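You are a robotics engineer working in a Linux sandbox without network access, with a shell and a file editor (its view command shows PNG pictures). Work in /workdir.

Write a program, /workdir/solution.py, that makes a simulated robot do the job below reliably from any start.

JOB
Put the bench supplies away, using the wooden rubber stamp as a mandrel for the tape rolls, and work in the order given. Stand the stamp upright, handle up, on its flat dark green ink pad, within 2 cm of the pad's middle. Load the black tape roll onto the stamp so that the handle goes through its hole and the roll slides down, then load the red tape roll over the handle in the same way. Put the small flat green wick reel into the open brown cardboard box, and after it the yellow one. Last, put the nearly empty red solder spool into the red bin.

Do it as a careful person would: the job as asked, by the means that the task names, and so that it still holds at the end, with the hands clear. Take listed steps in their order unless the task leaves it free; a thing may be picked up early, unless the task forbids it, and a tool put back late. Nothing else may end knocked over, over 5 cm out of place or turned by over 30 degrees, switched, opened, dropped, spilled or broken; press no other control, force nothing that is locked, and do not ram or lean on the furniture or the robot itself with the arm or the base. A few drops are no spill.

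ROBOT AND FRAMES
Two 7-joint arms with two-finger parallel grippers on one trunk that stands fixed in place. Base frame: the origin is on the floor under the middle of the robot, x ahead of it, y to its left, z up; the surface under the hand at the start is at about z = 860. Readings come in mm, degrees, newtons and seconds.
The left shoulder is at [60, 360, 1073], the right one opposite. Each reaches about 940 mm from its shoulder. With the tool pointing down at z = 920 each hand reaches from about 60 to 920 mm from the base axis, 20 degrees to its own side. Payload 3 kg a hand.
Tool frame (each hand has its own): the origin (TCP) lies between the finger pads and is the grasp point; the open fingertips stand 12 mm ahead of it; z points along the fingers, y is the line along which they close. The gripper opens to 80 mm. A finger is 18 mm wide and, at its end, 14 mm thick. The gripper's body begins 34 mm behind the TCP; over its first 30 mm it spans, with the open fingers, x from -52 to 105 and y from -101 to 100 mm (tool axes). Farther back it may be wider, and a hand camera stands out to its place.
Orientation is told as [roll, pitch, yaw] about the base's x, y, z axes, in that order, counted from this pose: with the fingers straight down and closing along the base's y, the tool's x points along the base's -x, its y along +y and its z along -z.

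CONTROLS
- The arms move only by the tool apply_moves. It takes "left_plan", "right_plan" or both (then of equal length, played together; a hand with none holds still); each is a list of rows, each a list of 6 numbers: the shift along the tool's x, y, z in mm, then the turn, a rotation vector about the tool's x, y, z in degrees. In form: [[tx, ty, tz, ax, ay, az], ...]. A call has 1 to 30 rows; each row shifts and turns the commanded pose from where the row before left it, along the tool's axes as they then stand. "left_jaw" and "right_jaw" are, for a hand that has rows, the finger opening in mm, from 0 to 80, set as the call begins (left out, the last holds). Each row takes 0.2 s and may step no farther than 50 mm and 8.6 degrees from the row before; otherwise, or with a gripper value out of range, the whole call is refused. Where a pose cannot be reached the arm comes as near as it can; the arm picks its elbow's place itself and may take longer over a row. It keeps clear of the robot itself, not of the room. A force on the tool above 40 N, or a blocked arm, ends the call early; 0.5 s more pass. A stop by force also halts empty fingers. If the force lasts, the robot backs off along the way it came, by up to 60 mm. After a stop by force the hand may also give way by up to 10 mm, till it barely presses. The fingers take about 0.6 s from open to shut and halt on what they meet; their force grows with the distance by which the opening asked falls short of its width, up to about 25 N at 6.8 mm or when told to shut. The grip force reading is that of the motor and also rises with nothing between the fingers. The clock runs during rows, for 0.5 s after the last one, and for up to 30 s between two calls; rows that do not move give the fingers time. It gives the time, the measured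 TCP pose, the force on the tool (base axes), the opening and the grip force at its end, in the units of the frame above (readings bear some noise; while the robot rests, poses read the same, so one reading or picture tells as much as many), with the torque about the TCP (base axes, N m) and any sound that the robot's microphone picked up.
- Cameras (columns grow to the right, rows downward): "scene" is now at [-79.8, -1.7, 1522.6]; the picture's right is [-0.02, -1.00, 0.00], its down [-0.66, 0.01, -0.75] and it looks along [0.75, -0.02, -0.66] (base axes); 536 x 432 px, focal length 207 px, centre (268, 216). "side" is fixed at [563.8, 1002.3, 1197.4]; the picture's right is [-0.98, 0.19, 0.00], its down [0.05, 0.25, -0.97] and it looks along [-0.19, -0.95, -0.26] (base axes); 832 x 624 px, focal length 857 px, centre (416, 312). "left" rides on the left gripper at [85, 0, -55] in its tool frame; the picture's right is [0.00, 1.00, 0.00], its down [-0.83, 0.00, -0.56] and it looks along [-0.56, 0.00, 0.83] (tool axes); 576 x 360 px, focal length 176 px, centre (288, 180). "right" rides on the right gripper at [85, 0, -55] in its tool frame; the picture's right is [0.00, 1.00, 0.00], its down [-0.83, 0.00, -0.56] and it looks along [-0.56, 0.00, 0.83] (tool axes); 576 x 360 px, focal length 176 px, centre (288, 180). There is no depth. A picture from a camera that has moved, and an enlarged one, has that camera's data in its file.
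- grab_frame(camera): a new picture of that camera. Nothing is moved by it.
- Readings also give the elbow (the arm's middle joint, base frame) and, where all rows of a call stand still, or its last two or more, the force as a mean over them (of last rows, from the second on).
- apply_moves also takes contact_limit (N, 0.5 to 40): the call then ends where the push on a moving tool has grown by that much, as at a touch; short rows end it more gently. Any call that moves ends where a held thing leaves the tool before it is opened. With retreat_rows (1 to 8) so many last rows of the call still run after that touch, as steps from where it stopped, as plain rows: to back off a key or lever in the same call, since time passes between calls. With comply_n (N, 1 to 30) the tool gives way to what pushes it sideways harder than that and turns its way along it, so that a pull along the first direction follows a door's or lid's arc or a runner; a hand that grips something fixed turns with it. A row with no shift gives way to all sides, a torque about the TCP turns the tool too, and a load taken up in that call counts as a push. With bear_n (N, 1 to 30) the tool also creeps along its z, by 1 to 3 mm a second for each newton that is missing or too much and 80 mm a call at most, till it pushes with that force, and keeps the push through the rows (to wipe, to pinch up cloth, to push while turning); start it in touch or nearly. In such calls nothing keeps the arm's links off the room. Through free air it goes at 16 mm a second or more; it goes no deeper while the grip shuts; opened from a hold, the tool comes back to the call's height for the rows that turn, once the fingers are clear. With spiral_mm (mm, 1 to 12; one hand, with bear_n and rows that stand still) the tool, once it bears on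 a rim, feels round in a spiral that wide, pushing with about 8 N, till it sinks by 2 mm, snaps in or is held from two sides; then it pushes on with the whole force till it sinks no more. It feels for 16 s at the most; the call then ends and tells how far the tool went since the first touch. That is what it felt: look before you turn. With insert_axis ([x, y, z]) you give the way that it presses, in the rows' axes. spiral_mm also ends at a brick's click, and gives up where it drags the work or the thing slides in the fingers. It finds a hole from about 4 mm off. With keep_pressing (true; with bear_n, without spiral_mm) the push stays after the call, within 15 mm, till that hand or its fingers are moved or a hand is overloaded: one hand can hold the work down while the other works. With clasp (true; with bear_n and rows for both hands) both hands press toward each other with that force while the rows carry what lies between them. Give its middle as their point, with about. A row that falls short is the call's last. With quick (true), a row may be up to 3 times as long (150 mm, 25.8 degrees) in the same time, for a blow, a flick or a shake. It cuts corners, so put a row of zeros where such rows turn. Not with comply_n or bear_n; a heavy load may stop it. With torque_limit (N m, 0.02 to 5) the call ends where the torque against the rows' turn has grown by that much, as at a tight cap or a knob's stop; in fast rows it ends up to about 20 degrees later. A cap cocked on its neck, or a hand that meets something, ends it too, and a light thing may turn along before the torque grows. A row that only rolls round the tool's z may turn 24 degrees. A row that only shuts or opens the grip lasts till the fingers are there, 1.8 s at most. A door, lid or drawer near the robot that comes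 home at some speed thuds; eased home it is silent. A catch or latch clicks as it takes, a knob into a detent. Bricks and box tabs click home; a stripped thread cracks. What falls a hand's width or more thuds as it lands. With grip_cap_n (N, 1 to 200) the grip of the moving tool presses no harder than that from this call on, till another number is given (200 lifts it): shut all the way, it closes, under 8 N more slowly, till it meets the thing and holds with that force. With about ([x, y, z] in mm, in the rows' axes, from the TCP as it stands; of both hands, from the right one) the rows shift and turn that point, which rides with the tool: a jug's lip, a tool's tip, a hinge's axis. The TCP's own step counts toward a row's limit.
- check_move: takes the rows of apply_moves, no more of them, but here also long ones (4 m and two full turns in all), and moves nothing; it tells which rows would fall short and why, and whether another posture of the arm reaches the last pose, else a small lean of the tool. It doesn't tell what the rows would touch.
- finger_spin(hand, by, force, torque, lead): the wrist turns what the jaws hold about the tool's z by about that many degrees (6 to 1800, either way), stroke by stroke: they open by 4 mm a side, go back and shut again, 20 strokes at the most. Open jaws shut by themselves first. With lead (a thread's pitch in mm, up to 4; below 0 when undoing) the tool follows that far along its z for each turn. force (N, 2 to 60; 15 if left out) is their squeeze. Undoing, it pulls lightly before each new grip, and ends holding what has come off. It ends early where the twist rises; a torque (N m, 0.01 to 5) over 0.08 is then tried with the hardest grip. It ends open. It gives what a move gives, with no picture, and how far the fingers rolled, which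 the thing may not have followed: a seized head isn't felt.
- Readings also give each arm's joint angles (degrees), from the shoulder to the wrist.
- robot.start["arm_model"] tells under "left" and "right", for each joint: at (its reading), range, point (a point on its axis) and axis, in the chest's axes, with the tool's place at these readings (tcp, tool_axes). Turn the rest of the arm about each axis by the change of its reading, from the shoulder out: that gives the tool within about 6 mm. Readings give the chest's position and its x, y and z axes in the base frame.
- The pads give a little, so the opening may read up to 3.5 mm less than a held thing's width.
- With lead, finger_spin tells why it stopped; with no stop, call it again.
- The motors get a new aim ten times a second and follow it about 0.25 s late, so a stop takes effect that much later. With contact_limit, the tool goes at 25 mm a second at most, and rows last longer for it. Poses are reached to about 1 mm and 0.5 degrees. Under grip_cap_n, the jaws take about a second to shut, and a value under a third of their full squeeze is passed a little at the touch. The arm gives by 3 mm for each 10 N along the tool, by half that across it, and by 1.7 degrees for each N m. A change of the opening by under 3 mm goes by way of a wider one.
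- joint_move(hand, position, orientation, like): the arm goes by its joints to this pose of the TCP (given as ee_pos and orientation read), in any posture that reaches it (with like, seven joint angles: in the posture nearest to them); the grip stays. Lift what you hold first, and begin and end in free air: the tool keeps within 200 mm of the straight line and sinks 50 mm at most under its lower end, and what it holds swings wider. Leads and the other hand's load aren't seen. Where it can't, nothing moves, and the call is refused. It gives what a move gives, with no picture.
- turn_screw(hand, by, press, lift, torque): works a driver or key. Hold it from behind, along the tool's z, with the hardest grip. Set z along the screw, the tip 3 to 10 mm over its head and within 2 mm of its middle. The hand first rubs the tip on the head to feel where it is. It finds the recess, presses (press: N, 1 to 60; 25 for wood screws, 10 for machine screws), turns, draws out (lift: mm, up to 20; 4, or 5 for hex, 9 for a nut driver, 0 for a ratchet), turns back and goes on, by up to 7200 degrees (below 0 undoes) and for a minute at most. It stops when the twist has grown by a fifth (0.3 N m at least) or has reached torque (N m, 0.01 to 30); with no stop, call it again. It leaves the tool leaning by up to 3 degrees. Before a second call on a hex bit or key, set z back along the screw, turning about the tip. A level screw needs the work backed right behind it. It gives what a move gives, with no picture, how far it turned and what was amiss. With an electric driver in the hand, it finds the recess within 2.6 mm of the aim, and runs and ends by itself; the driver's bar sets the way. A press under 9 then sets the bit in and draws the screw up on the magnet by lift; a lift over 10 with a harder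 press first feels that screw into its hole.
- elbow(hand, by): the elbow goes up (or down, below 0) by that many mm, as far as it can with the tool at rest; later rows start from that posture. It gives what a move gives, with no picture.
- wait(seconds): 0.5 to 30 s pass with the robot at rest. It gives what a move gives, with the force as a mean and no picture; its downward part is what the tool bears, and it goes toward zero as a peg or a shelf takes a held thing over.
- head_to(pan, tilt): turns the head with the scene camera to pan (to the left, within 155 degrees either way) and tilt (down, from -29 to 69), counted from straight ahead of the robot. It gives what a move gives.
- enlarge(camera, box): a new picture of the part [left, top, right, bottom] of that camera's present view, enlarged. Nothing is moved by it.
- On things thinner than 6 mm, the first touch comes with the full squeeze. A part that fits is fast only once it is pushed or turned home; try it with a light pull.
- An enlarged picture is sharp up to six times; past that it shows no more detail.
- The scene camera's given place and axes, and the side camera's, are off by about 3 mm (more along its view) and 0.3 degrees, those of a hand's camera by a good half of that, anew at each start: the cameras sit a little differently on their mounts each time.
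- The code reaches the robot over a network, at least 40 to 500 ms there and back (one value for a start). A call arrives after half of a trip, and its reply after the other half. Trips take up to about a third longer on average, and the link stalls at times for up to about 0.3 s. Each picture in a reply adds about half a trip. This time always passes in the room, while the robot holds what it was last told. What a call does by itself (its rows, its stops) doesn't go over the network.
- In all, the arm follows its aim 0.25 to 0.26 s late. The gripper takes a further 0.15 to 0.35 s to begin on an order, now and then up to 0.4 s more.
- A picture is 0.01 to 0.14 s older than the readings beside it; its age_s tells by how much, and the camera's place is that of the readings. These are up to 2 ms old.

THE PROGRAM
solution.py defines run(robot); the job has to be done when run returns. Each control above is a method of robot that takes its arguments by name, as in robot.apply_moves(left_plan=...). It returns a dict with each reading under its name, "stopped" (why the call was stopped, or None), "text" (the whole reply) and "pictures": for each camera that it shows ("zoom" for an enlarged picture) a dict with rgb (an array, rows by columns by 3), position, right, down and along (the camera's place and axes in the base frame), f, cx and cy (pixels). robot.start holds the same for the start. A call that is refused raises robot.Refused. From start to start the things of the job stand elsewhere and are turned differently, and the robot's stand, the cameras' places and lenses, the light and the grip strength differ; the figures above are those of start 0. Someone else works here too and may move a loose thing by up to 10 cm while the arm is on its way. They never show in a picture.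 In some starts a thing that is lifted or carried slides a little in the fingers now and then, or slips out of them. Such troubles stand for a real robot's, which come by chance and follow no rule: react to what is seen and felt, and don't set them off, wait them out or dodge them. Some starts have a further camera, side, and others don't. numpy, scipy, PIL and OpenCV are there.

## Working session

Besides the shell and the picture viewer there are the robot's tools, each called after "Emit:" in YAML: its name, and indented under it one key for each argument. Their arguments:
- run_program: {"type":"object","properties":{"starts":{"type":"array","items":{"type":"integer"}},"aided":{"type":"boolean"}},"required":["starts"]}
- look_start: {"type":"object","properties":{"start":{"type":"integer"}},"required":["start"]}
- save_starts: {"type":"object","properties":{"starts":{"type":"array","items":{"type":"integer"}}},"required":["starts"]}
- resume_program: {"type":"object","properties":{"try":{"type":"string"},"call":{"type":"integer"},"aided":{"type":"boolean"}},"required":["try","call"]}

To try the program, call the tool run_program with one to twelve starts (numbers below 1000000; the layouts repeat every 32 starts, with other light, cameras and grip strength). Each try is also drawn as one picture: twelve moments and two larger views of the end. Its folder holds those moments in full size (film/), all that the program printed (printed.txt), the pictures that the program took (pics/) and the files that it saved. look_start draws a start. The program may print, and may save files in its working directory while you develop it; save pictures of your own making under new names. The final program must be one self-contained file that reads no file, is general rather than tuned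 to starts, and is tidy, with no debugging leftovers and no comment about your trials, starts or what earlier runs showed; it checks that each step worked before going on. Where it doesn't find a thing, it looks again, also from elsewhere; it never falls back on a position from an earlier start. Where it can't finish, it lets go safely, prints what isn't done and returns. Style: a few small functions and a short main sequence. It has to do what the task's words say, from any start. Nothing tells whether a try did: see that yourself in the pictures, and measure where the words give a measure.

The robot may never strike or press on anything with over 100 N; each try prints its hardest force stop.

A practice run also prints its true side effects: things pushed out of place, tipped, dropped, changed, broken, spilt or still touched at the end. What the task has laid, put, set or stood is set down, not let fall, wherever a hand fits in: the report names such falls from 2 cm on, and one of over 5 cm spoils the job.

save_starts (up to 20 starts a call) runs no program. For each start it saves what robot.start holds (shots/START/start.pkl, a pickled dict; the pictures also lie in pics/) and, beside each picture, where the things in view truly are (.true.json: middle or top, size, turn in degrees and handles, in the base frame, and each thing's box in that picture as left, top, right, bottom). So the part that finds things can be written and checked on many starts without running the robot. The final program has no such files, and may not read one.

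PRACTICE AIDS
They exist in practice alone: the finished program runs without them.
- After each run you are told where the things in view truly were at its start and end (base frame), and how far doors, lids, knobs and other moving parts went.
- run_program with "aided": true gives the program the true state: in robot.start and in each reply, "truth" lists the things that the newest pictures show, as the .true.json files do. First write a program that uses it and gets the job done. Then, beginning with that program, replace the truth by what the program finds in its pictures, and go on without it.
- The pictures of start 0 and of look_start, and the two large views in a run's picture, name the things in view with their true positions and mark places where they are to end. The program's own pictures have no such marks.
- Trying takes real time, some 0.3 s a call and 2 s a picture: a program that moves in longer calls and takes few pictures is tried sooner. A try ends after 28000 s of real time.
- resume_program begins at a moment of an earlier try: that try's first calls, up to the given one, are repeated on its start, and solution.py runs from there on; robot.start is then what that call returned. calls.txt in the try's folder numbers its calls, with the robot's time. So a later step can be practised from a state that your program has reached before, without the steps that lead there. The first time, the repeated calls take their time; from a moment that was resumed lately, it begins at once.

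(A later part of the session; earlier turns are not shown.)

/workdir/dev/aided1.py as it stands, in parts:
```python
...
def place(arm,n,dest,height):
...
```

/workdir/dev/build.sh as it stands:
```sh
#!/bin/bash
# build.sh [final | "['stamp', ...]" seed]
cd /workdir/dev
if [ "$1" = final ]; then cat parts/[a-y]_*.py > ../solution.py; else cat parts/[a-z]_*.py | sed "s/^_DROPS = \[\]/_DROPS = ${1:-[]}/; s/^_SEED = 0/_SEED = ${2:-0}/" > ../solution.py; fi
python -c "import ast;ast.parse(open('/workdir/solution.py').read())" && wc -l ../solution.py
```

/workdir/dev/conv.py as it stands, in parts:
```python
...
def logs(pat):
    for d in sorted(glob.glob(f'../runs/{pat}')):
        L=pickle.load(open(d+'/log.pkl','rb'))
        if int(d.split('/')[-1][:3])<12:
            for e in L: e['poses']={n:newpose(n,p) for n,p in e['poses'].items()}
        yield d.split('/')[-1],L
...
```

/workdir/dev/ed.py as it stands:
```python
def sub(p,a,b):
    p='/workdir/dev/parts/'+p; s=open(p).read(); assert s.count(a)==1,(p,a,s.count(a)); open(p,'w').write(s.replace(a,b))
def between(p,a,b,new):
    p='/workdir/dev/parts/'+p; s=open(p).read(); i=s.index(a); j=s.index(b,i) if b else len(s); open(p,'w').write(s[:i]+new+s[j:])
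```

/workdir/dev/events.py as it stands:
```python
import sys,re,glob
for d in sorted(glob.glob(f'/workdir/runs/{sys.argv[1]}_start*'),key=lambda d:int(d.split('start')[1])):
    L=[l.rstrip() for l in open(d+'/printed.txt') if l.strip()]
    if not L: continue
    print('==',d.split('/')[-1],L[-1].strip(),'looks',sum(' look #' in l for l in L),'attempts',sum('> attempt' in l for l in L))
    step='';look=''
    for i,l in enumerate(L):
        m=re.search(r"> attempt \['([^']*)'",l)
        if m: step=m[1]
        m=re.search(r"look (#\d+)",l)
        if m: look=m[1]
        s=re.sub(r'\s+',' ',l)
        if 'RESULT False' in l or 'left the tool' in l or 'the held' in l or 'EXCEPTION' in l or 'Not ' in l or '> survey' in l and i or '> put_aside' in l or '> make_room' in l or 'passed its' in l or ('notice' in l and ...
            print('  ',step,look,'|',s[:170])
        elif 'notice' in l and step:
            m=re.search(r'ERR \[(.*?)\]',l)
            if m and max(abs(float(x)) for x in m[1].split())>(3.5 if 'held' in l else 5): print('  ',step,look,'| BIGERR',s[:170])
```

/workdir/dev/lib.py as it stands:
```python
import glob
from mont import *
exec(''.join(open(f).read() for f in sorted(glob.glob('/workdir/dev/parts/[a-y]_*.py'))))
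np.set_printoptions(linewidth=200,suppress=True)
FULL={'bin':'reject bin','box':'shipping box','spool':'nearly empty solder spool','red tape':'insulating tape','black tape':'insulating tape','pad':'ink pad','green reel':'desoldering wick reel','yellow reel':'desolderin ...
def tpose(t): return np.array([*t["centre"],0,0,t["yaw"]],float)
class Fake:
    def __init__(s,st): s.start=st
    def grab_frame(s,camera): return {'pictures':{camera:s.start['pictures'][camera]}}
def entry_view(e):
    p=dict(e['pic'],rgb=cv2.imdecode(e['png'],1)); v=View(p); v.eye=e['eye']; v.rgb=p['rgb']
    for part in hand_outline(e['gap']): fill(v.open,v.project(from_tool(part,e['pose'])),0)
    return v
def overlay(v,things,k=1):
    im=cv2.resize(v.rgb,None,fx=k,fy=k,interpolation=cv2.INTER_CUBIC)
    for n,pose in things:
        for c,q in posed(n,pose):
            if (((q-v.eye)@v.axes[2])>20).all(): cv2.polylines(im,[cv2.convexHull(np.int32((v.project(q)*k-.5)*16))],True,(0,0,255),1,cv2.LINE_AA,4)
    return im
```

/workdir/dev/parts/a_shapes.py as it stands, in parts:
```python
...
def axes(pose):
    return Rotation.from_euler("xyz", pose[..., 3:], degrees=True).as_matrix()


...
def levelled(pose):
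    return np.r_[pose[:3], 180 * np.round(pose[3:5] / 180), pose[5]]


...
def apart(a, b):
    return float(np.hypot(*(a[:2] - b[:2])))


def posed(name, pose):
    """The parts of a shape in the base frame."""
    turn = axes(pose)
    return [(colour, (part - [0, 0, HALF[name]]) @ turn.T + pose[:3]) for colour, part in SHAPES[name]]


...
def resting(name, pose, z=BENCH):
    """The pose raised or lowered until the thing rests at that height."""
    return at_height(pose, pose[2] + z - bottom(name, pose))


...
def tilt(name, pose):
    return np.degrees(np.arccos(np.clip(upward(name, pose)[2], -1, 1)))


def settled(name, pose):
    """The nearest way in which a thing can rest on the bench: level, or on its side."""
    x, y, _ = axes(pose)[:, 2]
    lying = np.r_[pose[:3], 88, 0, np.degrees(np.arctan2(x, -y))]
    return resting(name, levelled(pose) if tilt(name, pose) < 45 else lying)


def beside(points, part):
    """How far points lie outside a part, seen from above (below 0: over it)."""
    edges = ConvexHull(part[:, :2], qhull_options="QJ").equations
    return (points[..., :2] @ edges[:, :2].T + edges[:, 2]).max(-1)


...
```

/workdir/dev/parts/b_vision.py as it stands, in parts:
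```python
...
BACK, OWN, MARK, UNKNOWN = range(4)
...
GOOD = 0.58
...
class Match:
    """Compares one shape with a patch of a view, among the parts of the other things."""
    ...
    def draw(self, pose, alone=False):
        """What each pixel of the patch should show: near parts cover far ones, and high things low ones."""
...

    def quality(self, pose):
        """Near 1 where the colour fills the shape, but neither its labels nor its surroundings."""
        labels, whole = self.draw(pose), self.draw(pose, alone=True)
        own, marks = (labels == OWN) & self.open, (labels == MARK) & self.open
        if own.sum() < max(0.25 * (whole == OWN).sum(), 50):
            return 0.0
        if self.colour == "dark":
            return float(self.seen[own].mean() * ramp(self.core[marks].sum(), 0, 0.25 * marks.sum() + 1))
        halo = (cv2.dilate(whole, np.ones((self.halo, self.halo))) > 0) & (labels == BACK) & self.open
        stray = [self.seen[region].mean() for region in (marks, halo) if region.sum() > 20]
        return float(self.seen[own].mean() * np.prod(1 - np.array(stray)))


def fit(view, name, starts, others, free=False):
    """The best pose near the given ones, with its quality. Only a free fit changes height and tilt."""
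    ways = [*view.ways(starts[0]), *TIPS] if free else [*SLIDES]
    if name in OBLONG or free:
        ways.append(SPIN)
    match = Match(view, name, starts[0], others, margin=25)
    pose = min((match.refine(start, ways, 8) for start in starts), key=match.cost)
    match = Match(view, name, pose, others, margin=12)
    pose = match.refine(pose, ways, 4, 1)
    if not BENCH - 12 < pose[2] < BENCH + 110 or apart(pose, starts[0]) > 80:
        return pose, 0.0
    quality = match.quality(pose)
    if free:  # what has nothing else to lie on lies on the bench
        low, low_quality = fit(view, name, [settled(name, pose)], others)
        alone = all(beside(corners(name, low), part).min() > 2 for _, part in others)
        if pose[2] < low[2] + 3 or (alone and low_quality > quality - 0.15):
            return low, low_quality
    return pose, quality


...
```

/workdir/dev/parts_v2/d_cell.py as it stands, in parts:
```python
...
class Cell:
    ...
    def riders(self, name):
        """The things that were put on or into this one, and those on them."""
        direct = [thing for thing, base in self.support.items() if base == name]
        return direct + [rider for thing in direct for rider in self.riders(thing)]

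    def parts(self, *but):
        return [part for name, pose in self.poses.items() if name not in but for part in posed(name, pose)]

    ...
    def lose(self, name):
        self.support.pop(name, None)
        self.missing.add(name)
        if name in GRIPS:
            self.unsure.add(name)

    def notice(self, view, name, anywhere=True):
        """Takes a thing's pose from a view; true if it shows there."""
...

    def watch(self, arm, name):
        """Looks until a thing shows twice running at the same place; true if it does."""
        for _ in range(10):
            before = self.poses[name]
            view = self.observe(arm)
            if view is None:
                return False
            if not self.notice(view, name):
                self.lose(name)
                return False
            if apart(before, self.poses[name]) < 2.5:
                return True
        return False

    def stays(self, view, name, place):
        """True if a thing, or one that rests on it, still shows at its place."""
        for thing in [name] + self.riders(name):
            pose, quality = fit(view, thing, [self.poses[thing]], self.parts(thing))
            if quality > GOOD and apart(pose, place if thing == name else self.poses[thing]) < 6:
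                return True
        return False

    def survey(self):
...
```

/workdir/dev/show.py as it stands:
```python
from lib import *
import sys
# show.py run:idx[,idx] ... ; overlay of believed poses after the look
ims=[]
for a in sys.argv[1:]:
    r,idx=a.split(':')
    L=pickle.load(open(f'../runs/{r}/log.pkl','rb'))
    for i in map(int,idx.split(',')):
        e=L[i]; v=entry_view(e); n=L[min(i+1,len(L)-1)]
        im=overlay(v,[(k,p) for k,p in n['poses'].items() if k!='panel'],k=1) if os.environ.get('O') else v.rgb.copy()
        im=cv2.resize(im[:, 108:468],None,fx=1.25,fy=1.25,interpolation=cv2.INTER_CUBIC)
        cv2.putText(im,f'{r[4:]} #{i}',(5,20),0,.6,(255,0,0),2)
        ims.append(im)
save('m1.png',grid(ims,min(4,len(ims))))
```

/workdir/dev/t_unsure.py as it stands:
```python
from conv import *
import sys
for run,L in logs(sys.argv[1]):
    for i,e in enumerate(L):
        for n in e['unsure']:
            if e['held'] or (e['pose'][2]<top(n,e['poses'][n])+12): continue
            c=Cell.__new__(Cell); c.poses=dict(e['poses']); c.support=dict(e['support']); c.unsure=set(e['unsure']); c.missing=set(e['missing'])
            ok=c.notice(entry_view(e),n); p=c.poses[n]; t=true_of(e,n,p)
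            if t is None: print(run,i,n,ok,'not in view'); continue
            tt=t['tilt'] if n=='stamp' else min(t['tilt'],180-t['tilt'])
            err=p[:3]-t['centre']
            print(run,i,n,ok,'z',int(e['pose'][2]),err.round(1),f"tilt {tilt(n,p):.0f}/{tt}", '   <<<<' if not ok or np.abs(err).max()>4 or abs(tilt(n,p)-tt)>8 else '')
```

Emit:
run_program:
  starts: [33,36,39,42]
  aided: true

```text
start 33: the program ran to its end; ended at 512 s after 251 calls; force stops 0; side effects: none; picture: runs/018_start33/film.png
truly, at the start (base frame, mm): rubber stamp middle [698.0, -29.0, 890.0], turned -63.0 degrees; ink pad middle [676.0, 78.0, 865.0], turned -118.0 degrees; insulating tape middle [581.0, 230.0, 869.0], turned 132.0 degrees; insulating tape middle [695.0, 265.0, 869.0], turned -86.0 degrees; desoldering wick reel middle [598.0, -35.0, 864.0], turned -4.0 degrees; shipping box middle [657.0, -161.0, 880.0], turned -145.0 degrees; desoldering wick reel middle [497.0, -82.0, 864.0], turned 31.0 degrees; nearly empty solder spool middle [476.0, -257.0, 881.0], turned -149.0 degrees; reject bin middle [561.0, -464.0, 877.0], turned -160.0 degrees; belt switch middle [775.0, -395.0, 924.0], turned to 50.0 degrees (shut 0.0, open 100.0); stopper switch middle [775.0, -450.0, 924.0], turned to 0.0 degrees (shut 0.0, open 90.0); hold-down bar middle [808.0, 141.0, 944.0], slid to -0.1 (shut 0.0, open 14.0); clamp switch middle [775.0, -505.0, 924.0], turned to 0.0 degrees (shut 0.0, open 90.0); solar panel middle [872.0, 143.0, 918.0], turned -90.0 degrees; reset button middle [775.0, -560.0, 917.0], slid to -0.0 (shut 0.0, open 4.0); soldering pallet middle [872.0, 143.0, 914.0], turned -90.0 degrees
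truly, at the end (base frame, mm): rubber stamp middle [675.0, 79.0, 900.0], turned -135.0 degrees; ink pad middle [676.0, 78.0, 865.0], turned -118.0 degrees; insulating tape middle [674.0, 80.0, 893.0], turned 133.0 degrees; insulating tape middle [678.0, 80.0, 912.0], turned -106.0 degrees; desoldering wick reel middle [658.0, -163.0, 868.0], turned 55.0 degrees; shipping box middle [657.0, -161.0, 880.0], turned -145.0 degrees; desoldering wick reel middle [659.0, -161.0, 877.0], turned 0.0 degrees; nearly empty solder spool middle [560.0, -466.0, 885.0], turned 155.0 degrees; reject bin middle [561.0, -466.0, 877.0], turned -158.0 degrees; clamp switch middle [775.0, -505.0, 924.0], turned to 0.0 degrees (shut 0.0, open 90.0); stopper switch middle [775.0, -450.0, 924.0], turned to 0.0 degrees (shut 0.0, open 90.0); belt switch middle [775.0, -395.0, 924.0], turned to 50.0 degrees (shut 0.0, open 100.0); reset button middle [775.0, -560.0, 917.0], slid to -0.0 (shut 0.0, open 4.0); main switch middle [775.0, -615.0, 923.0], turned to 90.0 degrees (shut 0.0, open 90.0)
truly, parts that move: belt switch turns from 0 (shut) to 100 (open) degrees: 50 at the start, 50 to 50 on the way, 50 at the end; stopper switch turns from 0 (shut) to 90 (open) degrees: 0 at the start, 0 to 0 on the way, 0 at the end; hold-down bar slides from 0 (shut) to 14 (open) mm: -0.1 at the start, -0.1 to -0.1 on the way, -0.1 at the end; clamp switch turns from 0 (shut) to 90 (open) degrees: 0 at the start, 0 to 0 on the way, 0 at the end; reset button slides from 0 (shut) to 4 (open) mm: -0 at the start, -0 to -0 on the way, -0 at the end; main switch turns from 0 (shut) to 90 (open) degrees: 90 at the start, 90 to 90 on the way, 90 at the end; dross drawer slides from 0 (shut) to 42 (open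) mm: 0 at the start, 0 to 0 on the way, 0 at the end; rear brass brush turns from 0 (shut) to 360 (open) degrees: 0 at the start, 0 to 0 on the way, 0 at the end

start 36: the program ran to its end; ended at 352 s after 106 calls; force stops 0; side effects: stamp tipped; picture: runs/018_start36/film.png
truly, at the start (base frame, mm): rubber stamp middle [541.0, 24.0, 890.0], turned 147.0 degrees; ink pad middle [692.0, -16.0, 865.0], turned 69.0 degrees; insulating tape middle [605.0, 299.0, 869.0], turned 86.0 degrees; insulating tape middle [588.0, 408.0, 869.0], turned -46.0 degrees; desoldering wick reel middle [613.0, 108.0, 864.0], turned -32.0 degrees; shipping box middle [726.0, -148.0, 880.0], turned -2.0 degrees; desoldering wick reel middle [606.0, -3.0, 864.0], turned 164.0 degrees; nearly empty solder spool middle [541.0, -321.0, 881.0], turned 70.0 degrees; reject bin middle [711.0, -317.0, 877.0], turned 105.0 degrees; belt switch middle [825.0, -345.0, 924.0], turned to 50.0 degrees (shut 0.0, open 100.0); stopper switch middle [825.0, -400.0, 924.0], turned to 0.0 degrees (shut 0.0, open 90.0); clamp switch middle [825.0, -455.0, 924.0], turned to 0.0 degrees (shut 0.0, open 90.0); reset button middle [825.0, -510.0, 917.0], slid to -0.0 (shut 0.0, open 4.0); main switch middle [825.0, -565.0, 923.0], turned to 90.0 degrees (shut 0.0, open 90.0); hold-down bar middle [858.0, 191.0, 944.0], slid to -0.1 (shut 0.0, open 14.0)
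truly, at the end (base frame, mm): rubber stamp middle [675.0, 27.0, 871.0], turned 113.0 degrees; ink pad middle [692.0, -16.0, 865.0], turned 69.0 degrees; insulating tape middle [605.0, 299.0, 869.0], turned 86.0 degrees; insulating tape middle [588.0, 408.0, 869.0], turned -46.0 degrees; desoldering wick reel middle [613.0, 108.0, 864.0], turned -32.0 degrees; shipping box middle [726.0, -148.0, 880.0], turned -2.0 degrees; desoldering wick reel middle [604.0, -4.0, 864.0], turned 163.0 degrees; nearly empty solder spool middle [541.0, -321.0, 881.0], turned 70.0 degrees; reject bin middle [711.0, -317.0, 877.0], turned 105.0 degrees
truly, parts that move: belt switch turns from 0 (shut) to 100 (open) degrees: 50 at the start, 50 to 50 on the way, 50 at the end; stopper switch turns from 0 (shut) to 90 (open) degrees: 0 at the start, 0 to 0 on the way, 0 at the end; clamp switch turns from 0 (shut) to 90 (open) degrees: 0 at the start, 0 to 0 on the way, 0 at the end; reset button slides from 0 (shut) to 4 (open) mm: -0 at the start, -0 to -0 on the way, -0 at the end; main switch turns from 0 (shut) to 90 (open) degrees: 90 at the start, 90 to 90 on the way, 90 at the end; hold-down bar slides from 0 (shut) to 14 (open) mm: -0.1 at the start, -0.1 to -0.1 on the way, -0.1 at the end; stopper rod slides from 0 (shut) to 28 (open) mm: -0 at the start, -0 to -0 on the way, -0 at the end; dross drawer slides from 0 (shut) to 42 (open) mm: 0 at the start, 0 to 0 on the way, 0 at the end

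start 39: the program ran to its end; ended at 502 s after 260 calls; force stops 0; side effects: none; picture: runs/018_start39/film.png
truly, at the start (base frame, mm): rubber stamp middle [572.0, -25.0, 890.0], turned -174.0 degrees; ink pad middle [545.0, 234.0, 865.0], turned -3.0 degrees; insulating tape middle [684.0, 216.0, 869.0], turned -80.0 degrees; insulating tape middle [580.0, 377.0, 869.0], turned -66.0 degrees; desoldering wick reel middle [663.0, -23.0, 864.0], turned 105.0 degrees; shipping box middle [645.0, -201.0, 880.0], turned -20.0 degrees; desoldering wick reel middle [463.0, -279.0, 864.0], turned 156.0 degrees; nearly empty solder spool middle [458.0, -158.0, 881.0], turned -106.0 degrees; reject bin middle [568.0, -469.0, 877.0], turned 63.0 degrees; hold-down bar middle [808.0, 191.0, 944.0], slid to -0.1 (shut 0.0, open 14.0); stopper rod middle [821.0, 256.0, 917.0], slid to -0.0 (shut 0.0, open 28.0); solar panel middle [872.0, 193.0, 918.0], turned -90.0 degrees; soldering pallet middle [872.0, 193.0, 914.0], turned -90.0 degrees; belt switch middle [775.0, -345.0, 924.0], turned to 50.0 degrees (shut 0.0, open 100.0); stopper switch middle [775.0, -400.0, 924.0], turned to 0.0 degrees (shut 0.0, open 90.0); clamp switch middle [775.0, -455.0, 924.0], turned to 0.0 degrees (shut 0.0, open 90.0)
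truly, at the end (base frame, mm): rubber stamp middle [545.0, 234.0, 900.0], turned -171.0 degrees; ink pad middle [545.0, 234.0, 865.0], turned -2.0 degrees; insulating tape middle [544.0, 234.0, 893.0], turned -72.0 degrees; insulating tape middle [546.0, 234.0, 912.0], turned -73.0 degrees; desoldering wick reel middle [677.0, -136.0, 864.0], turned 118.0 degrees; shipping box middle [645.0, -201.0, 880.0], turned -20.0 degrees; desoldering wick reel middle [463.0, -279.0, 864.0], turned 156.0 degrees; nearly empty solder spool middle [458.0, -158.0, 881.0], turned -106.0 degrees; reject bin middle [568.0, -469.0, 877.0], turned 63.0 degrees; clamp switch middle [775.0, -455.0, 924.0], turned to 0.0 degrees (shut 0.0, open 90.0); reset button middle [775.0, -510.0, 917.0], slid to -0.0 (shut 0.0, open 4.0); stopper switch middle [775.0, -400.0, 924.0], turned to 0.0 degrees (shut 0.0, open 90.0); main switch middle [775.0, -565.0, 923.0], turned to 90.0 degrees (shut 0.0, open 90.0); emergency stop button middle [775.0, -630.0, 939.0], slid to 0.0 (shut 0.0, open 8.0); belt switch middle [775.0, -345.0, 924.0], turned to 50.0 degrees (shut 0.0, open 100.0)
truly, parts that move: hold-down bar slides from 0 (shut) to 14 (open) mm: -0.1 at the start, -0.1 to -0.1 on the way, -0.1 at the end; stopper rod slides from 0 (shut) to 28 (open) mm: -0 at the start, -0 to -0 on the way, -0 at the end; belt switch turns from 0 (shut) to 100 (open) degrees: 50 at the start, 50 to 50 on the way, 50 at the end; stopper switch turns from 0 (shut) to 90 (open) degrees: 0 at the start, 0 to 0 on the way, 0 at the end; clamp switch turns from 0 (shut) to 90 (open) degrees: 0 at the start, 0 to 0 on the way, 0 at the end; reset button slides from 0 (shut) to 4 (open) mm: -0 at the start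, -0 to -0 on the way, -0 at the end; main switch turns from 0 (shut) to 90 (open) degrees: 90 at the start, 90 to 90 on the way, 90 at the end; emergency stop button slides from 0 (shut) to 8 (open) mm: 0 at the start, 0 to 0 on the way, 0 at the end

start 42: the program ran to its end; ended at 345 s after 130 calls; force stops 0; side effects: stamp tipped; picture: runs/018_start42/film.png
truly, at the start (base frame, mm): rubber stamp middle [694.0, 69.0, 890.0], turned -44.0 degrees; ink pad middle [560.0, 146.0, 865.0], turned 129.0 degrees; insulating tape middle [660.0, 407.0, 869.0], turned 139.0 degrees; insulating tape middle [633.0, 241.0, 869.0], turned -10.0 degrees; desoldering wick reel middle [702.0, 142.0, 864.0], turned 30.0 degrees; shipping box middle [678.0, -95.0, 880.0], turned 179.0 degrees; desoldering wick reel middle [601.0, 46.0, 864.0], turned 16.0 degrees; nearly empty solder spool middle [668.0, -187.0, 881.0], turned -96.0 degrees; reject bin middle [653.0, -429.0, 877.0], turned -107.0 degrees; belt switch middle [825.0, -295.0, 924.0], turned to 50.0 degrees (shut 0.0, open 100.0); stopper switch middle [825.0, -350.0, 924.0], turned to 0.0 degrees (shut 0.0, open 90.0); clamp switch middle [825.0, -405.0, 924.0], turned to 0.0 degrees (shut 0.0, open 90.0); reset button middle [825.0, -460.0, 917.0], slid to -0.0 (shut 0.0, open 4.0); hold-down bar middle [858.0, 241.0, 944.0], slid to -0.1 (shut 0.0, open 14.0)
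truly, at the end (base frame, mm): rubber stamp middle [702.0, 25.0, 876.0], turned 108.0 degrees; ink pad middle [560.0, 146.0, 865.0], turned 129.0 degrees; insulating tape middle [660.0, 407.0, 869.0], turned 139.0 degrees; insulating tape middle [633.0, 241.0, 869.0], turned -10.0 degrees; desoldering wick reel middle [702.0, 142.0, 864.0], turned 30.0 degrees; shipping box middle [678.0, -95.0, 880.0], turned 179.0 degrees; desoldering wick reel middle [601.0, 46.0, 864.0], turned 16.0 degrees; nearly empty solder spool middle [668.0, -187.0, 881.0], turned -96.0 degrees; reject bin middle [653.0, -429.0, 877.0], turned -107.0 degrees
truly, parts that move: belt switch turns from 0 (shut) to 100 (open) degrees: 50 at the start, 50 to 50 on the way, 50 at the end; stopper switch turns from 0 (shut) to 90 (open) degrees: 0 at the start, 0 to 0 on the way, 0 at the end; clamp switch turns from 0 (shut) to 90 (open) degrees: 0 at the start, 0 to 0 on the way, 0 at the end; reset button slides from 0 (shut) to 4 (open) mm: -0 at the start, -0 to -0 on the way, -0 at the end; hold-down bar slides from 0 (shut) to 14 (open) mm: -0.1 at the start, -0.1 to -0.1 on the way, -0.1 at the end; main switch turns from 0 (shut) to 90 (open) degrees: 90 at the start, 90 to 90 on the way, 90 at the end; emergency stop button slides from 0 (shut) to 8 (open) mm: 0 at the start, 0 to 0 on the way, 0 at the end; dross drawer slides from 0 (shut) to 42 (open) mm: 0 at the start, 0 to 0 on the way, 0 at the end
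```

```bash
cd /workdir/dev; python events.py 018 | cut -c1-150 | awk '{k=$0; gsub(/[0-9.#-]+/,"",k); if (c[k]++<3) print}'; python show.py 018_start36:7,8 018_start42:12,13,14 018_start39:60,61,62
```

```text
== 018_start33 511.6  END cpu 99 looks 73 attempts 15
   stamp #5 |  48.0 NOTE forced drop of stamp at [727. 64. 987. -0. 0. -17.]
   stamp #5 |  48.0 deliver RESULT False ['stamp']
   stamp #5 |  48.0 > put_aside []
   stamp #5 |  48.0 lose NOTE stamp
   stamp #5 |  49.8 > survey ['stamp']
   stamp #7 | BIGERR  59.2 notice stamp True q 0.69 [674. -1. 886.8 144.4 -15.7 -50.5] ERR [-4. -4. 10.8] tilt 142/101
   stamp #8 | BIGERR  59.2 notice stamp True q 0.69 [674.1 -1. 886.8 141.8 -12.3 -45. ] ERR [-3.9 -4. 10.8] tilt 140/101
   stamp #8 |  59.2 pick RESULT False ['stamp']
   stamp #8 |  59.2 > make_room ['stamp']
   stamp #8 |  59.2 lose NOTE stamp
   stamp #8 |  59.2 > survey ['stamp']
   stamp #10 | BIGERR  73.1 notice stamp True q 0.70 [674.7 -2.4 887.8 144.9 -1.8 -38. ] ERR [-3.3 -5.4 11.8] tilt 145/101
   stamp #11 | BIGERR  73.1 notice stamp True q 0.70 [674.6 -1.9 887.2 142.6 1.1 -32.6] ERR [-3.4 -4.9 11.2] tilt 143/101
   stamp #11 |  73.1 pick RESULT False ['stamp']
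   stamp #11 |  73.1 > make_room ['stamp']
   stamp #11 |  73.1 lose NOTE stamp
   stamp #11 |  73.1 > survey ['stamp']
   stamp #13 | BIGERR  86.4 notice stamp True q 0.70 [674.6 -1.6 887.7 141.1 -5.9 -41. ] ERR [-3.4 -4.6 11.7] tilt 141/101
   stamp #14 | BIGERR  86.4 notice stamp True q 0.70 [673.8 -2.3 889.3 140.3 -3.9 -37.7] ERR [-4.2 -5.3 13.3] tilt 140/101
   stamp #14 |  86.4 pick RESULT False ['stamp']
   stamp #14 |  86.4 > make_room ['stamp']
   stamp #18 | BIGERR  117.5 notice (aside) pad ERR [3.7 6.7 0.2] tilt 0/0
   stamp #19 | BIGERR  117.5 notice (aside) pad ERR [3.1 5.8 0.2] tilt 0/0
   stamp #21 |  140.2 deliver RESULT False ['stamp']
   stamp #21 |  140.2 > put_aside []
   green reel #44 |  317.2 NOTE forced drop of green reel at [ 647. -106. 950. -0. -0. 94.]
   green reel #44 |  317.2 deliver RESULT False ['green reel']
   green reel #44 |  317.2 > put_aside []
   green reel #44 |  317.2 lose NOTE green reel
   green reel #44 |  318.9 > survey ['green reel']
   green reel #50 | BIGERR  351.0 notice_held green reel True q 0.96 off [-3. 0. 11.4] pitch 1.2 ERR [-1.2 4.3 -3.1] tilt 1/179
   yellow reel #54 |  391.7 NOTE forced drop of yellow reel at [ 648. -114. 950. 0. 0. 99.]
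   yellow reel #54 |  391.7 deliver RESULT False ['yellow reel']
   yellow reel #54 |  391.7 > put_aside []
   yellow reel #54 |  391.7 lose NOTE yellow reel
   yellow reel #54 |  393.5 > survey ['yellow reel']
   spool #65 |  462.5 NOTE forced drop of spool at [ 552. -405. 951. -0. 0. -34.]
   spool #65 |  462.5 deliver RESULT False ['spool']
   spool #65 |  462.5 > put_aside []
   spool #65 |  462.5 lose NOTE spool
   spool #65 |  464.3 > survey ['spool']
== 018_start36 352.1  END cpu 112 looks 47 attempts 22
   stamp #4 |  35.9 NOTE forced drop of stamp at [624. 6. 950. 0. 0. -1.]
   stamp #4 |  35.9 deliver RESULT False ['stamp']
   stamp #4 |  35.9 > put_aside []
   stamp #46 | Not done: stamp to pad
   stamp #46 | Not done: black tape to stamp
   stamp #46 | Not done: red tape to stamp
   stamp #46 | Not done: green reel to box
   stamp #46 | Not done: yellow reel to box
   stamp #46 | Not done: spool to bin
== 018_start39 501.9  END cpu 189 looks 89 attempts 22
   stamp #4 |  40.2 NOTE forced drop of stamp at [588. 139. 950. 0. 0. -19.]
   black tape #15 |  91.1 move l [684.7 217. 962.5 -0.1 -10. 2. ] err [-1.7 0. -1.4 0. -0.4 -0.1] gap 0.0 F [-0.1, -0.2, 0.1] {'step': 15} STOP stoppe
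   black tape #15 |  91.1 deliver RESULT False ['black tape']
   black tape #15 |  91.1 > put_aside []
   black tape #15 |  91.1 lose NOTE black tape
   black tape #15 |  92.5 > survey ['black tape']
   green reel #31 |  182.8 NOTE forced drop of green reel at [ 678. -136. 950. -0. 0. 40.]
   green reel #31 |  182.8 deliver RESULT False ['green reel']
   green reel #31 |  182.8 > put_aside []
   green reel #31 |  182.8 lose NOTE green reel
   green reel #31 |  184.2 > survey ['green reel']
   green reel #34 |  197.3 notice green reel False q 0.00 [ 677.7 -135.7 864.5 0. 0. -152.4] ERR [0.7 0.3 0.5] tilt 0/0
   green reel #34 |  197.3 lose NOTE green reel
   green reel #34 |  197.3 pick RESULT False ['green reel']
   green reel #34 |  197.3 > survey ['green reel']
   green reel #37 |  213.3 notice green reel False q 0.00 [ 677.7 -136.1 864.5 0. 0. -147.8] ERR [ 0.7 -0.1 0.5] tilt 0/0
   green reel #37 |  213.3 pick RESULT False ['green reel']
   green reel #40 |  230.1 notice green reel False q 0.00 [ 677.1 -135.9 864.5 0. 0. -81.7] ERR [0.1 0.1 0.5] tilt 0/0
   green reel #40 |  230.1 pick RESULT False ['green reel']
   green reel #44 |  253.3 notice green reel False q 0.00 [ 677.5 -135.1 864.5 0. 0. -33.6] ERR [0.5 0.9 0.5] tilt 0/0
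   green reel #48 |  272.6 notice green reel False q 0.00 [ 677.3 -135.8 864.5 0. 0. 4. ] ERR [0.3 0.2 0.5] tilt 0/0
   green reel #63 |  355.4 notice green reel False q 0.00 [ 677.5 -136.4 864.5 0. 0. -54.3] ERR [ 0.5 -0.4 0.5] tilt 0/0
   green reel #88 | Not done: green reel to box
   green reel #88 | Not done: yellow reel to box
   green reel #88 | Not done: spool to bin
   stamp #9 | BIGERR  74.1 notice stamp True q 0.93 [703.9 17.3 886.6 170.7 26.8 90.9] ERR [ 1.9 -7.7 10.6] tilt 152/101
   stamp #10 | BIGERR  74.1 notice stamp True q 0.70 [703.9 17.4 885. 177.7 20.7 106.4] ERR [ 1.9 -7.6 9. ] tilt 159/101
   stamp #12 | BIGERR  92.2 notice stamp True q 0.70 [703.2 17.4 889.2 145.2 -3.6 16.6] ERR [ 1.2 -7.6 13.2] tilt 145/101
   stamp #13 | BIGERR  92.2 notice stamp True q 0.70 [703.3 17.7 888.7 145.6 -2.2 18. ] ERR [ 1.3 -7.3 12.7] tilt 146/101
   stamp #15 | BIGERR  107.1 notice stamp True q 0.71 [704.3 17.7 888.6 146.3 5.1 23.8] ERR [ 2.3 -7.3 12.6] tilt 146/101
   stamp #24 | BIGERR  151.7 notice stamp True q 0.70 [704.3 17.7 888.9 144.2 2.2 20. ] ERR [ 2.3 -7.3 12.9] tilt 144/101
   stamp #28 | BIGERR  166.3 notice stamp True q 0.70 [704.1 17.9 888.4 147. 11.4 34. ] ERR [ 2.1 -7.1 12.4] tilt 145/101
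   stamp #30 | BIGERR  180.6 notice stamp True q 0.70 [704. 17.4 889. 146.8 -11.1 2.6] ERR [ 2. -7.6 13. ] tilt 145/101
   stamp #40 | BIGERR  221.0 notice stamp True q 0.71 [704.6 17.6 888. 167.2 25.1 77.4] ERR [ 2.6 -7.4 12. ] tilt 152/101
   stamp #66 | Not done: stamp to pad
   stamp #66 | Not done: black tape to stamp
   stamp #66 | Not done: red tape to stamp
   stamp #66 | Not done: green reel to box
   stamp #66 | Not done: yellow reel to box
   stamp #66 | Not done: spool to bin
```

View /workdir/dev/m1.png

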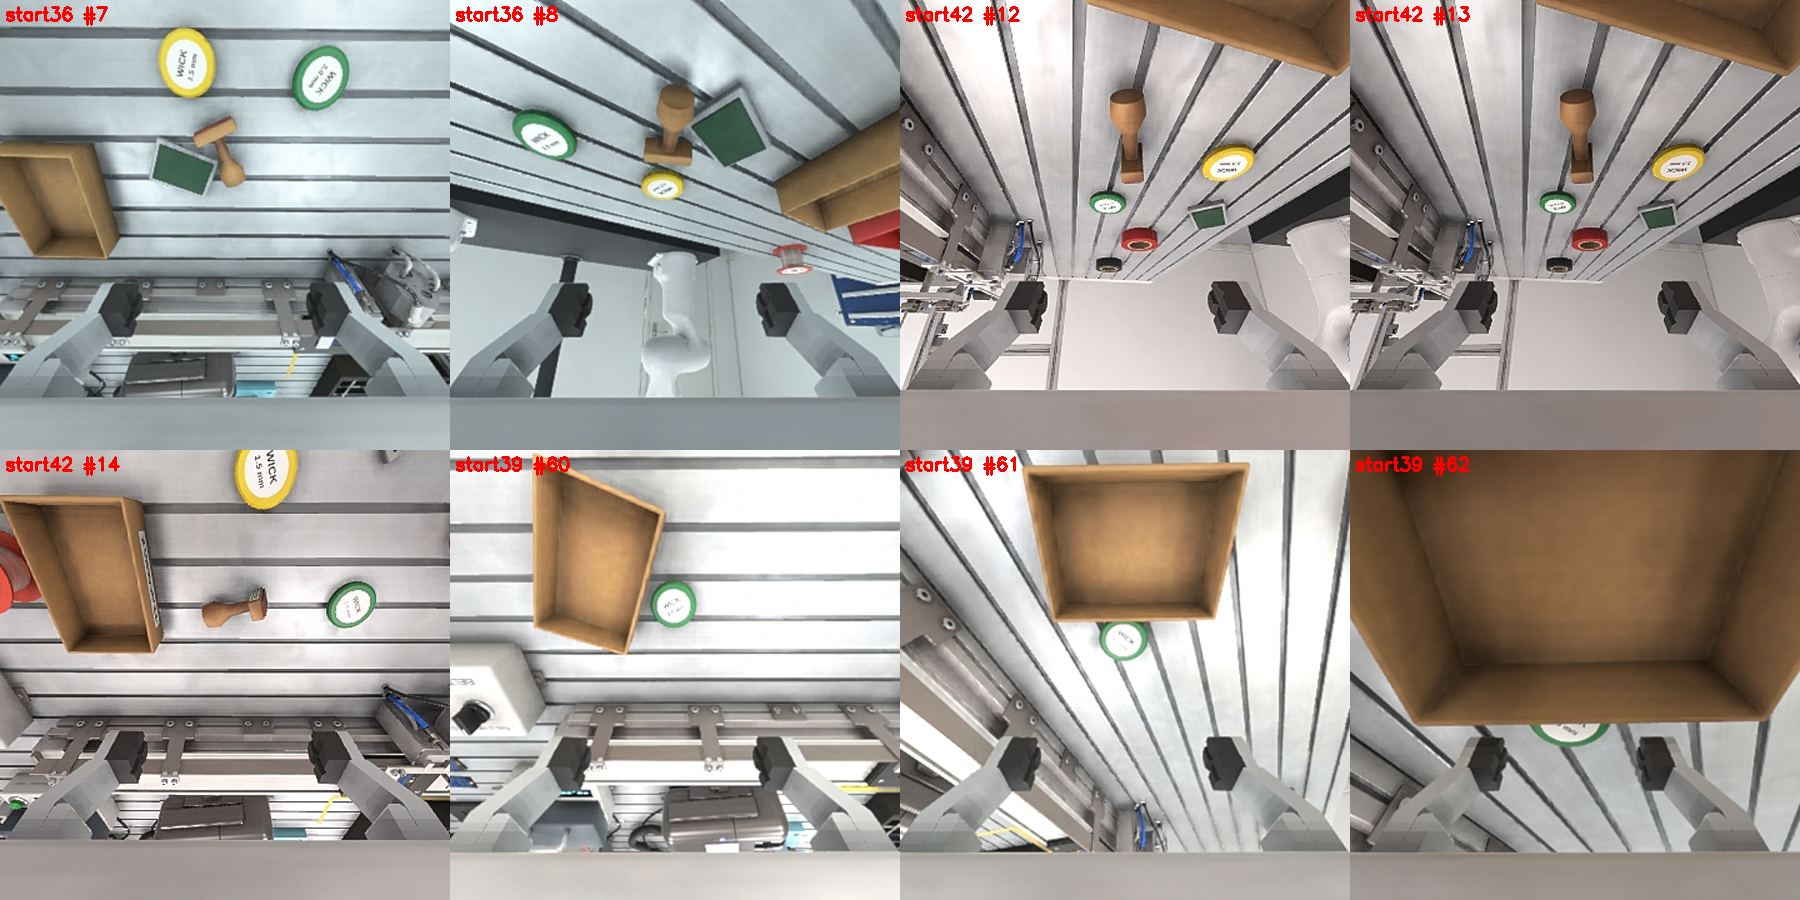

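```bash
cd /workdir/dev; grep -v '^$' ../runs/018_start36/printed.txt | cut -c1-165 | grep -A28 'look #7 '
```

```text
  58.5  look #7 left mount [-0.2 -0.3  1.6] n=2 call 27
  58.5  search stamp q 0.91
  58.5  notice stamp True q 0.91 [674.3  26.4 871.9  88.   -0.  113.2] ERR [-0.7 -0.6  0.9] tilt 88/85
  58.5  survey RESULT True
  58.5  > attempt ['stamp']
  58.5    plan_grasp l stamp [ 690.   33.  877.    0.  -30. -148.] open 50 room -5.4 merit -40
  58.5    plan_grasp r stamp None open 50 room -100.0 merit -1000
  58.5    > pick ['stamp']
  58.5      plan_grasp l stamp [ 690.   33.  877.    0.  -30. -148.] open 50 room -5.4 merit -40
  66.1      move l [ 689.9   33.1 1000.     0.   -30.  -148.4] err [ 0.1 -0.2 -1.2 -0.4  0.  -0.2] gap 80.0 F [0.4, 0.2, 0.1] {'jaw': 80} 
  66.1      look #8 left mount [-1.  -0.4  1.8] n=3 call 29
  66.1      notice stamp True q 0.93 [674.4  27.  871.9  88.    0.  113. ] ERR [-0.6 -0.   0.9] tilt 88/85
  66.1      plan_grasp l stamp [ 690.   34.  877.    0.  -30. -148.] open 50 room -5.4 merit -40
  66.1    pick RESULT False ['stamp']
  66.1    plan_grasp l stamp [ 690.   34.  877.    0.  -30. -148.] open 50 room -5.4 merit -40
  66.1    plan_grasp r stamp None open 50 room -100.0 merit -1000
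  66.1    > make_room ['stamp']
  66.1      plan_grasp ('green reel',)l stamp [ 690.   34.  877.    0.  -30. -148.] open 50 room -5.4 merit -40
  66.1      plan_grasp ('green reel',)r stamp None open 50 room -100.0 merit -1000
  66.1      plan_grasp ('yellow reel',)l stamp [ 690.   34.  877.    0.  -30. -148.] open 50 room -5.4 merit -40
  66.1      plan_grasp ('yellow reel',)r stamp None open 50 room -100.0 merit -1000
  66.1      plan_grasp ('green reel',)l stamp [ 690.   34.  877.    0.  -30. -148.] open 50 room -5.4 merit -40
  66.1      plan_grasp ('green reel',)r stamp None open 50 room -100.0 merit -1000
  66.1      plan_grasp ('stamp',)l stamp [ 690.   34.  877.    0.  -30. -148.] open 50 room -5.4 merit -40
  66.1      plan_grasp ('stamp',)r stamp None open 50 room -100.0 merit -1000
  66.1    make_room RESULT None ['stamp']
  66.1    lose NOTE stamp
  66.1  attempt RESULT None ['stamp']
  66.1  > survey ['stamp']
```

```bash
cd /workdir/dev; python - <<'E'
from ed import *
between('a_shapes.py','def settled(name, pose):','def beside(points, part):','''def toppled(name, place, heading):
    """The ways in which a thing may lie on its side on the bench, with its axis toward that heading."""
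    turns = [(88, 0, heading + 90)] + ([(0, 101, heading)] if name == "stamp" else [])
    return [resting(name, np.r_[place[:3], turn]) for turn in turns]


def settled(name, pose):
    """The nearest ways in which a thing may rest on the bench."""
    if tilt(name, pose) < 45 or (name != "stamp" and tilt(name, pose) > 135):
        return [resting(name, levelled(pose))]
    x, y, _ = axes(pose)[:, 2]
    return toppled(name, pose, np.degrees(np.arctan2(y, x)))


''')
sub('a_shapes.py','''    if tilt(name, pose) < 45 or (name != "stamp" and tilt(name, pose) > 135):''','''    if tilt(name, pose) < 45:''')
sub('b_vision.py','fit(view, name, [settled(name, pose)], others)','fit(view, name, settled(name, pose), others)')
sub('b_vision.py','''        labels, whole = self.draw(pose), self.draw(pose, alone=True)
        own, marks = (labels == OWN) & self.open, (labels == MARK) & self.open
        if own.sum() < max(0.25 * (whole == OWN).sum(), 50):
            return 0.0
''','''        labels, whole = self.draw(pose), self.draw(pose, alone=True)
        own, marks = (labels == OWN) & self.open, (labels == MARK) & self.open
        if self.uncovered(pose) < 0.25:
            return 0.0
''')
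sub('b_vision.py','''    def quality(self, pose):''','''    def uncovered(self, pose):
        """The share of the shape's colour that neither the hand nor another thing covers."""
        return ((self.draw(pose) == OWN) & self.open).sum() / max((self.draw(pose, alone=True) == OWN).sum(), 200)

    def quality(self, pose):''')
sub('d_cell.py','''    def watch(self, arm, name):
        """Looks until a thing shows twice running at the same place; true if it does."""''','''    def hidden(self, view, name):
        """True if a thing, at its last place, is mostly behind others."""
        return Match(view, name, self.poses[name], self.parts(name), margin=0).uncovered(self.poses[name]) < 0.35

    def watch(self, arm, name):
        """Looks until a thing shows twice running at the same place; false if it has gone."""''')
sub('d_cell.py','''            if not self.notice(view, name):
                self.lose(name)
                return False
''','''            if not self.notice(view, name) and not self.hidden(view, name):
                self.lose(name)
                return False
''')
sub('d_cell.py','''        """True if a thing, or one that rests on it, still shows at its place."""
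        for thing in [name] + self.riders(name):
            pose, quality = fit(view, thing, [self.poses[thing]], self.parts(thing))
            if quality > GOOD and apart(pose, place if thing == name else self.poses[thing]) < 6:
                return True
        return False
''','''        """False if the view shows that a thing, with those that rest on it, has left its place."""
        group = [name] + self.riders(name)
        for thing in group:
            pose, quality = fit(view, thing, [self.poses[thing]], self.parts(thing))
            if quality > GOOD and apart(pose, place if thing == name else self.poses[thing]) < 6:
                return True
        return all(self.hidden(view, thing) for thing in group)
''')
E
python t_unsure.py '018_start[34][23]' > o2.txt; grep -c . o2.txt; grep '<<<\|not in' o2.txt | head -30
cat > t_hid.py <<'E'
from conv import *
import sys
for run,idx,n in (('018_start39',(32,33,34,37,62),'green reel'),('017_start16',(14,15,17),'stamp'),('017_start12',(14,15,16,17,18,19,20,21,22),'stamp')):
    L=dict(logs(run))[run]
    for i in idx:
        e=L[i]; P=dict(e['poses'])
        if e['held']: P[e['held']]=L[i+1]['poses'][e['held']]
        print(run,i,e['held'],round(Match(entry_view(e),n,P[n],[x for m,z in P.items() if m!=n for x in posed(m,z)],0).uncovered(P[n]),2))
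E
python t_hid.py
```

```text
87
018_start33 56 yellow reel True z 999 [-0.2  0.4  4.1] tilt 3/0    <<<<
018_start39 32 None 1.0
018_start39 33 None 0.87
018_start39 34 None 0.2
018_start39 37 None 0.21
018_start39 62 None 0.22
017_start16 14 black tape 1.0
017_start16 15 black tape 0.12
017_start16 17 black tape 0.06
017_start12 14 black tape 0.65
017_start12 15 None 0.63
017_start12 16 None 0.39
017_start12 17 None 0.0
017_start12 18 None 0.0
017_start12 19 red tape 0.71
017_start12 20 red tape 0.59
017_start12 21 None 0.57
017_start12 22 None 0.59
```

```bash
cd /workdir/dev; ./build.sh "['stamp','green reel','yellow reel','spool']" 1
```

```text
1072 ../solution.py
```

Emit:
run_program:
  starts: [39,42]
  aided: true

```text
start 39: the program ran to its end; ended at 376 s after 233 calls; force stops 0; side effects: none; picture: runs/019_start39/film.png
truly, at the start (base frame, mm): rubber stamp middle [572.0, -25.0, 890.0], turned -174.0 degrees; ink pad middle [545.0, 234.0, 865.0], turned -3.0 degrees; insulating tape middle [684.0, 216.0, 869.0], turned -80.0 degrees; insulating tape middle [580.0, 377.0, 869.0], turned -66.0 degrees; desoldering wick reel middle [663.0, -23.0, 864.0], turned 105.0 degrees; shipping box middle [645.0, -201.0, 880.0], turned -20.0 degrees; desoldering wick reel middle [463.0, -279.0, 864.0], turned 156.0 degrees; nearly empty solder spool middle [458.0, -158.0, 881.0], turned -106.0 degrees; reject bin middle [568.0, -469.0, 877.0], turned 63.0 degrees; hold-down bar middle [808.0, 191.0, 944.0], slid to -0.1 (shut 0.0, open 14.0); stopper rod middle [821.0, 256.0, 917.0], slid to -0.0 (shut 0.0, open 28.0); solar panel middle [872.0, 193.0, 918.0], turned -90.0 degrees; soldering pallet middle [872.0, 193.0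, 914.0], turned -90.0 degrees; belt switch middle [775.0, -345.0, 924.0], turned to 50.0 degrees (shut 0.0, open 100.0); stopper switch middle [775.0, -400.0, 924.0], turned to 0.0 degrees (shut 0.0, open 90.0); clamp switch middle [775.0, -455.0, 924.0], turned to 0.0 degrees (shut 0.0, open 90.0)
truly, at the end (base frame, mm): rubber stamp middle [547.0, 233.0, 900.0], turned 112.0 degrees; ink pad middle [545.0, 234.0, 865.0], turned -3.0 degrees; insulating tape middle [545.0, 233.0, 893.0], turned -77.0 degrees; insulating tape middle [549.0, 234.0, 912.0], turned -67.0 degrees; desoldering wick reel middle [645.0, -202.0, 868.0], turned 142.0 degrees; shipping box middle [645.0, -201.0, 880.0], turned -20.0 degrees; desoldering wick reel middle [639.0, -182.0, 877.0], turned -41.0 degrees; nearly empty solder spool middle [566.0, -469.0, 885.0], turned -40.0 degrees; reject bin middle [569.0, -469.0, 877.0], turned 62.0 degrees; clamp switch middle [775.0, -455.0, 924.0], turned to 0.0 degrees (shut 0.0, open 90.0); reset button middle [775.0, -510.0, 917.0], slid to -0.0 (shut 0.0, open 4.0); stopper switch middle [775.0, -400.0, 924.0], turned to 0.0 degrees (shut 0.0, open 90.0); main switch middle [775.0, -565.0, 923.0], turned to 90.0 degrees (shut 0.0, open 90.0); emergency stop button middle [775.0, -630.0, 939.0], slid to 0.0 (shut 0.0, open 8.0); belt switch middle [775.0, -345.0, 924.0], turned to 50.0 degrees (shut 0.0, open 100.0)
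truly, parts that move: hold-down bar slides from 0 (shut) to 14 (open) mm: -0.1 at the start, -0.1 to -0.1 on the way, -0.1 at the end; stopper rod slides from 0 (shut) to 28 (open) mm: -0 at the start, -0 to -0 on the way, -0 at the end; belt switch turns from 0 (shut) to 100 (open) degrees: 50 at the start, 50 to 50 on the way, 50 at the end; stopper switch turns from 0 (shut) to 90 (open) degrees: 0 at the start, 0 to 0 on the way, 0 at the end; clamp switch turns from 0 (shut) to 90 (open) degrees: 0 at the start, 0 to 0 on the way, 0 at the end; reset button slides from 0 (shut) to 4 (open) mm: -0 at the start, -0 to -0 on the way, -0 at the end; main switch turns from 0 (shut) to 90 (open) degrees: 90 at the start, 90 to 90 on the way, 90 at the end; emergency stop button slides from 0 (shut) to 8 (open) mm: 0 at the start, 0 to 0 on the way, 0 at the end

start 42: the program ran to its end; ended at 460 s after 290 calls; force stops 3, the hardest at 50 N; side effects: none; picture: runs/019_start42/film.png
truly, at the start (base frame, mm): rubber stamp middle [694.0, 69.0, 890.0], turned -44.0 degrees; ink pad middle [560.0, 146.0, 865.0], turned 129.0 degrees; insulating tape middle [660.0, 407.0, 869.0], turned 139.0 degrees; insulating tape middle [633.0, 241.0, 869.0], turned -10.0 degrees; desoldering wick reel middle [702.0, 142.0, 864.0], turned 30.0 degrees; shipping box middle [678.0, -95.0, 880.0], turned 179.0 degrees; desoldering wick reel middle [601.0, 46.0, 864.0], turned 16.0 degrees; nearly empty solder spool middle [668.0, -187.0, 881.0], turned -96.0 degrees; reject bin middle [653.0, -429.0, 877.0], turned -107.0 degrees; belt switch middle [825.0, -295.0, 924.0], turned to 50.0 degrees (shut 0.0, open 100.0); stopper switch middle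 [825.0, -350.0, 924.0], turned to 0.0 degrees (shut 0.0, open 90.0); clamp switch middle [825.0, -405.0, 924.0], turned to 0.0 degrees (shut 0.0, open 90.0); reset button middle [825.0, -460.0, 917.0], slid to -0.0 (shut 0.0, open 4.0); hold-down bar middle [858.0, 241.0, 944.0], slid to -0.1 (shut 0.0, open 14.0)
truly, at the end (base frame, mm): rubber stamp middle [559.0, 145.0, 900.0], turned -50.0 degrees; ink pad middle [560.0, 146.0, 865.0], turned 129.0 degrees; insulating tape middle [558.0, 144.0, 893.0], turned 136.0 degrees; insulating tape middle [560.0, 147.0, 912.0], turned -9.0 degrees; desoldering wick reel middle [678.0, -96.0, 868.0], turned -94.0 degrees; shipping box middle [678.0, -95.0, 880.0], turned 179.0 degrees; desoldering wick reel middle [719.0, 14.0, 864.0], turned -117.0 degrees; nearly empty solder spool middle [668.0, -187.0, 881.0], turned -96.0 degrees; reject bin middle [653.0, -429.0, 877.0], turned -107.0 degrees; hold-down bar middle [858.0, 241.0, 944.0], slid to -0.1 (shut 0.0, open 14.0); stopper rod middle [871.0, 306.0, 917.0], slid to -0.0 (shut 0.0, open 28.0); solar panel middle [922.0, 243.0, 918.0], turned -90.0 degrees; soldering pallet middle [922.0, 243.0, 914.0], turned -90.0 degrees; dross drawer middle [1071.0, -4.0, 878.0], slid to 0.0 (shut 0.0, open 42.0)
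truly, parts that move: belt switch turns from 0 (shut) to 100 (open) degrees: 50 at the start, 50 to 50 on the way, 50 at the end; stopper switch turns from 0 (shut) to 90 (open) degrees: 0 at the start, 0 to 0 on the way, 0 at the end; clamp switch turns from 0 (shut) to 90 (open) degrees: 0 at the start, 0 to 0 on the way, 0 at the end; reset button slides from 0 (shut) to 4 (open) mm: -0 at the start, -0 to -0 on the way, -0 at the end; hold-down bar slides from 0 (shut) to 14 (open) mm: -0.1 at the start, -0.1 to -0.1 on the way, -0.1 at the end; main switch turns from 0 (shut) to 90 (open) degrees: 90 at the start, 90 to 90 on the way, 90 at the end; emergency stop button slides from 0 (shut) to 8 (open) mm: 0 at the start, 0 to 0 on the way, 0 at the end; dross drawer slides from 0 (shut) to 42 (open) mm: 0 at the start, 0 to 0 on the way, 0 at the end
```

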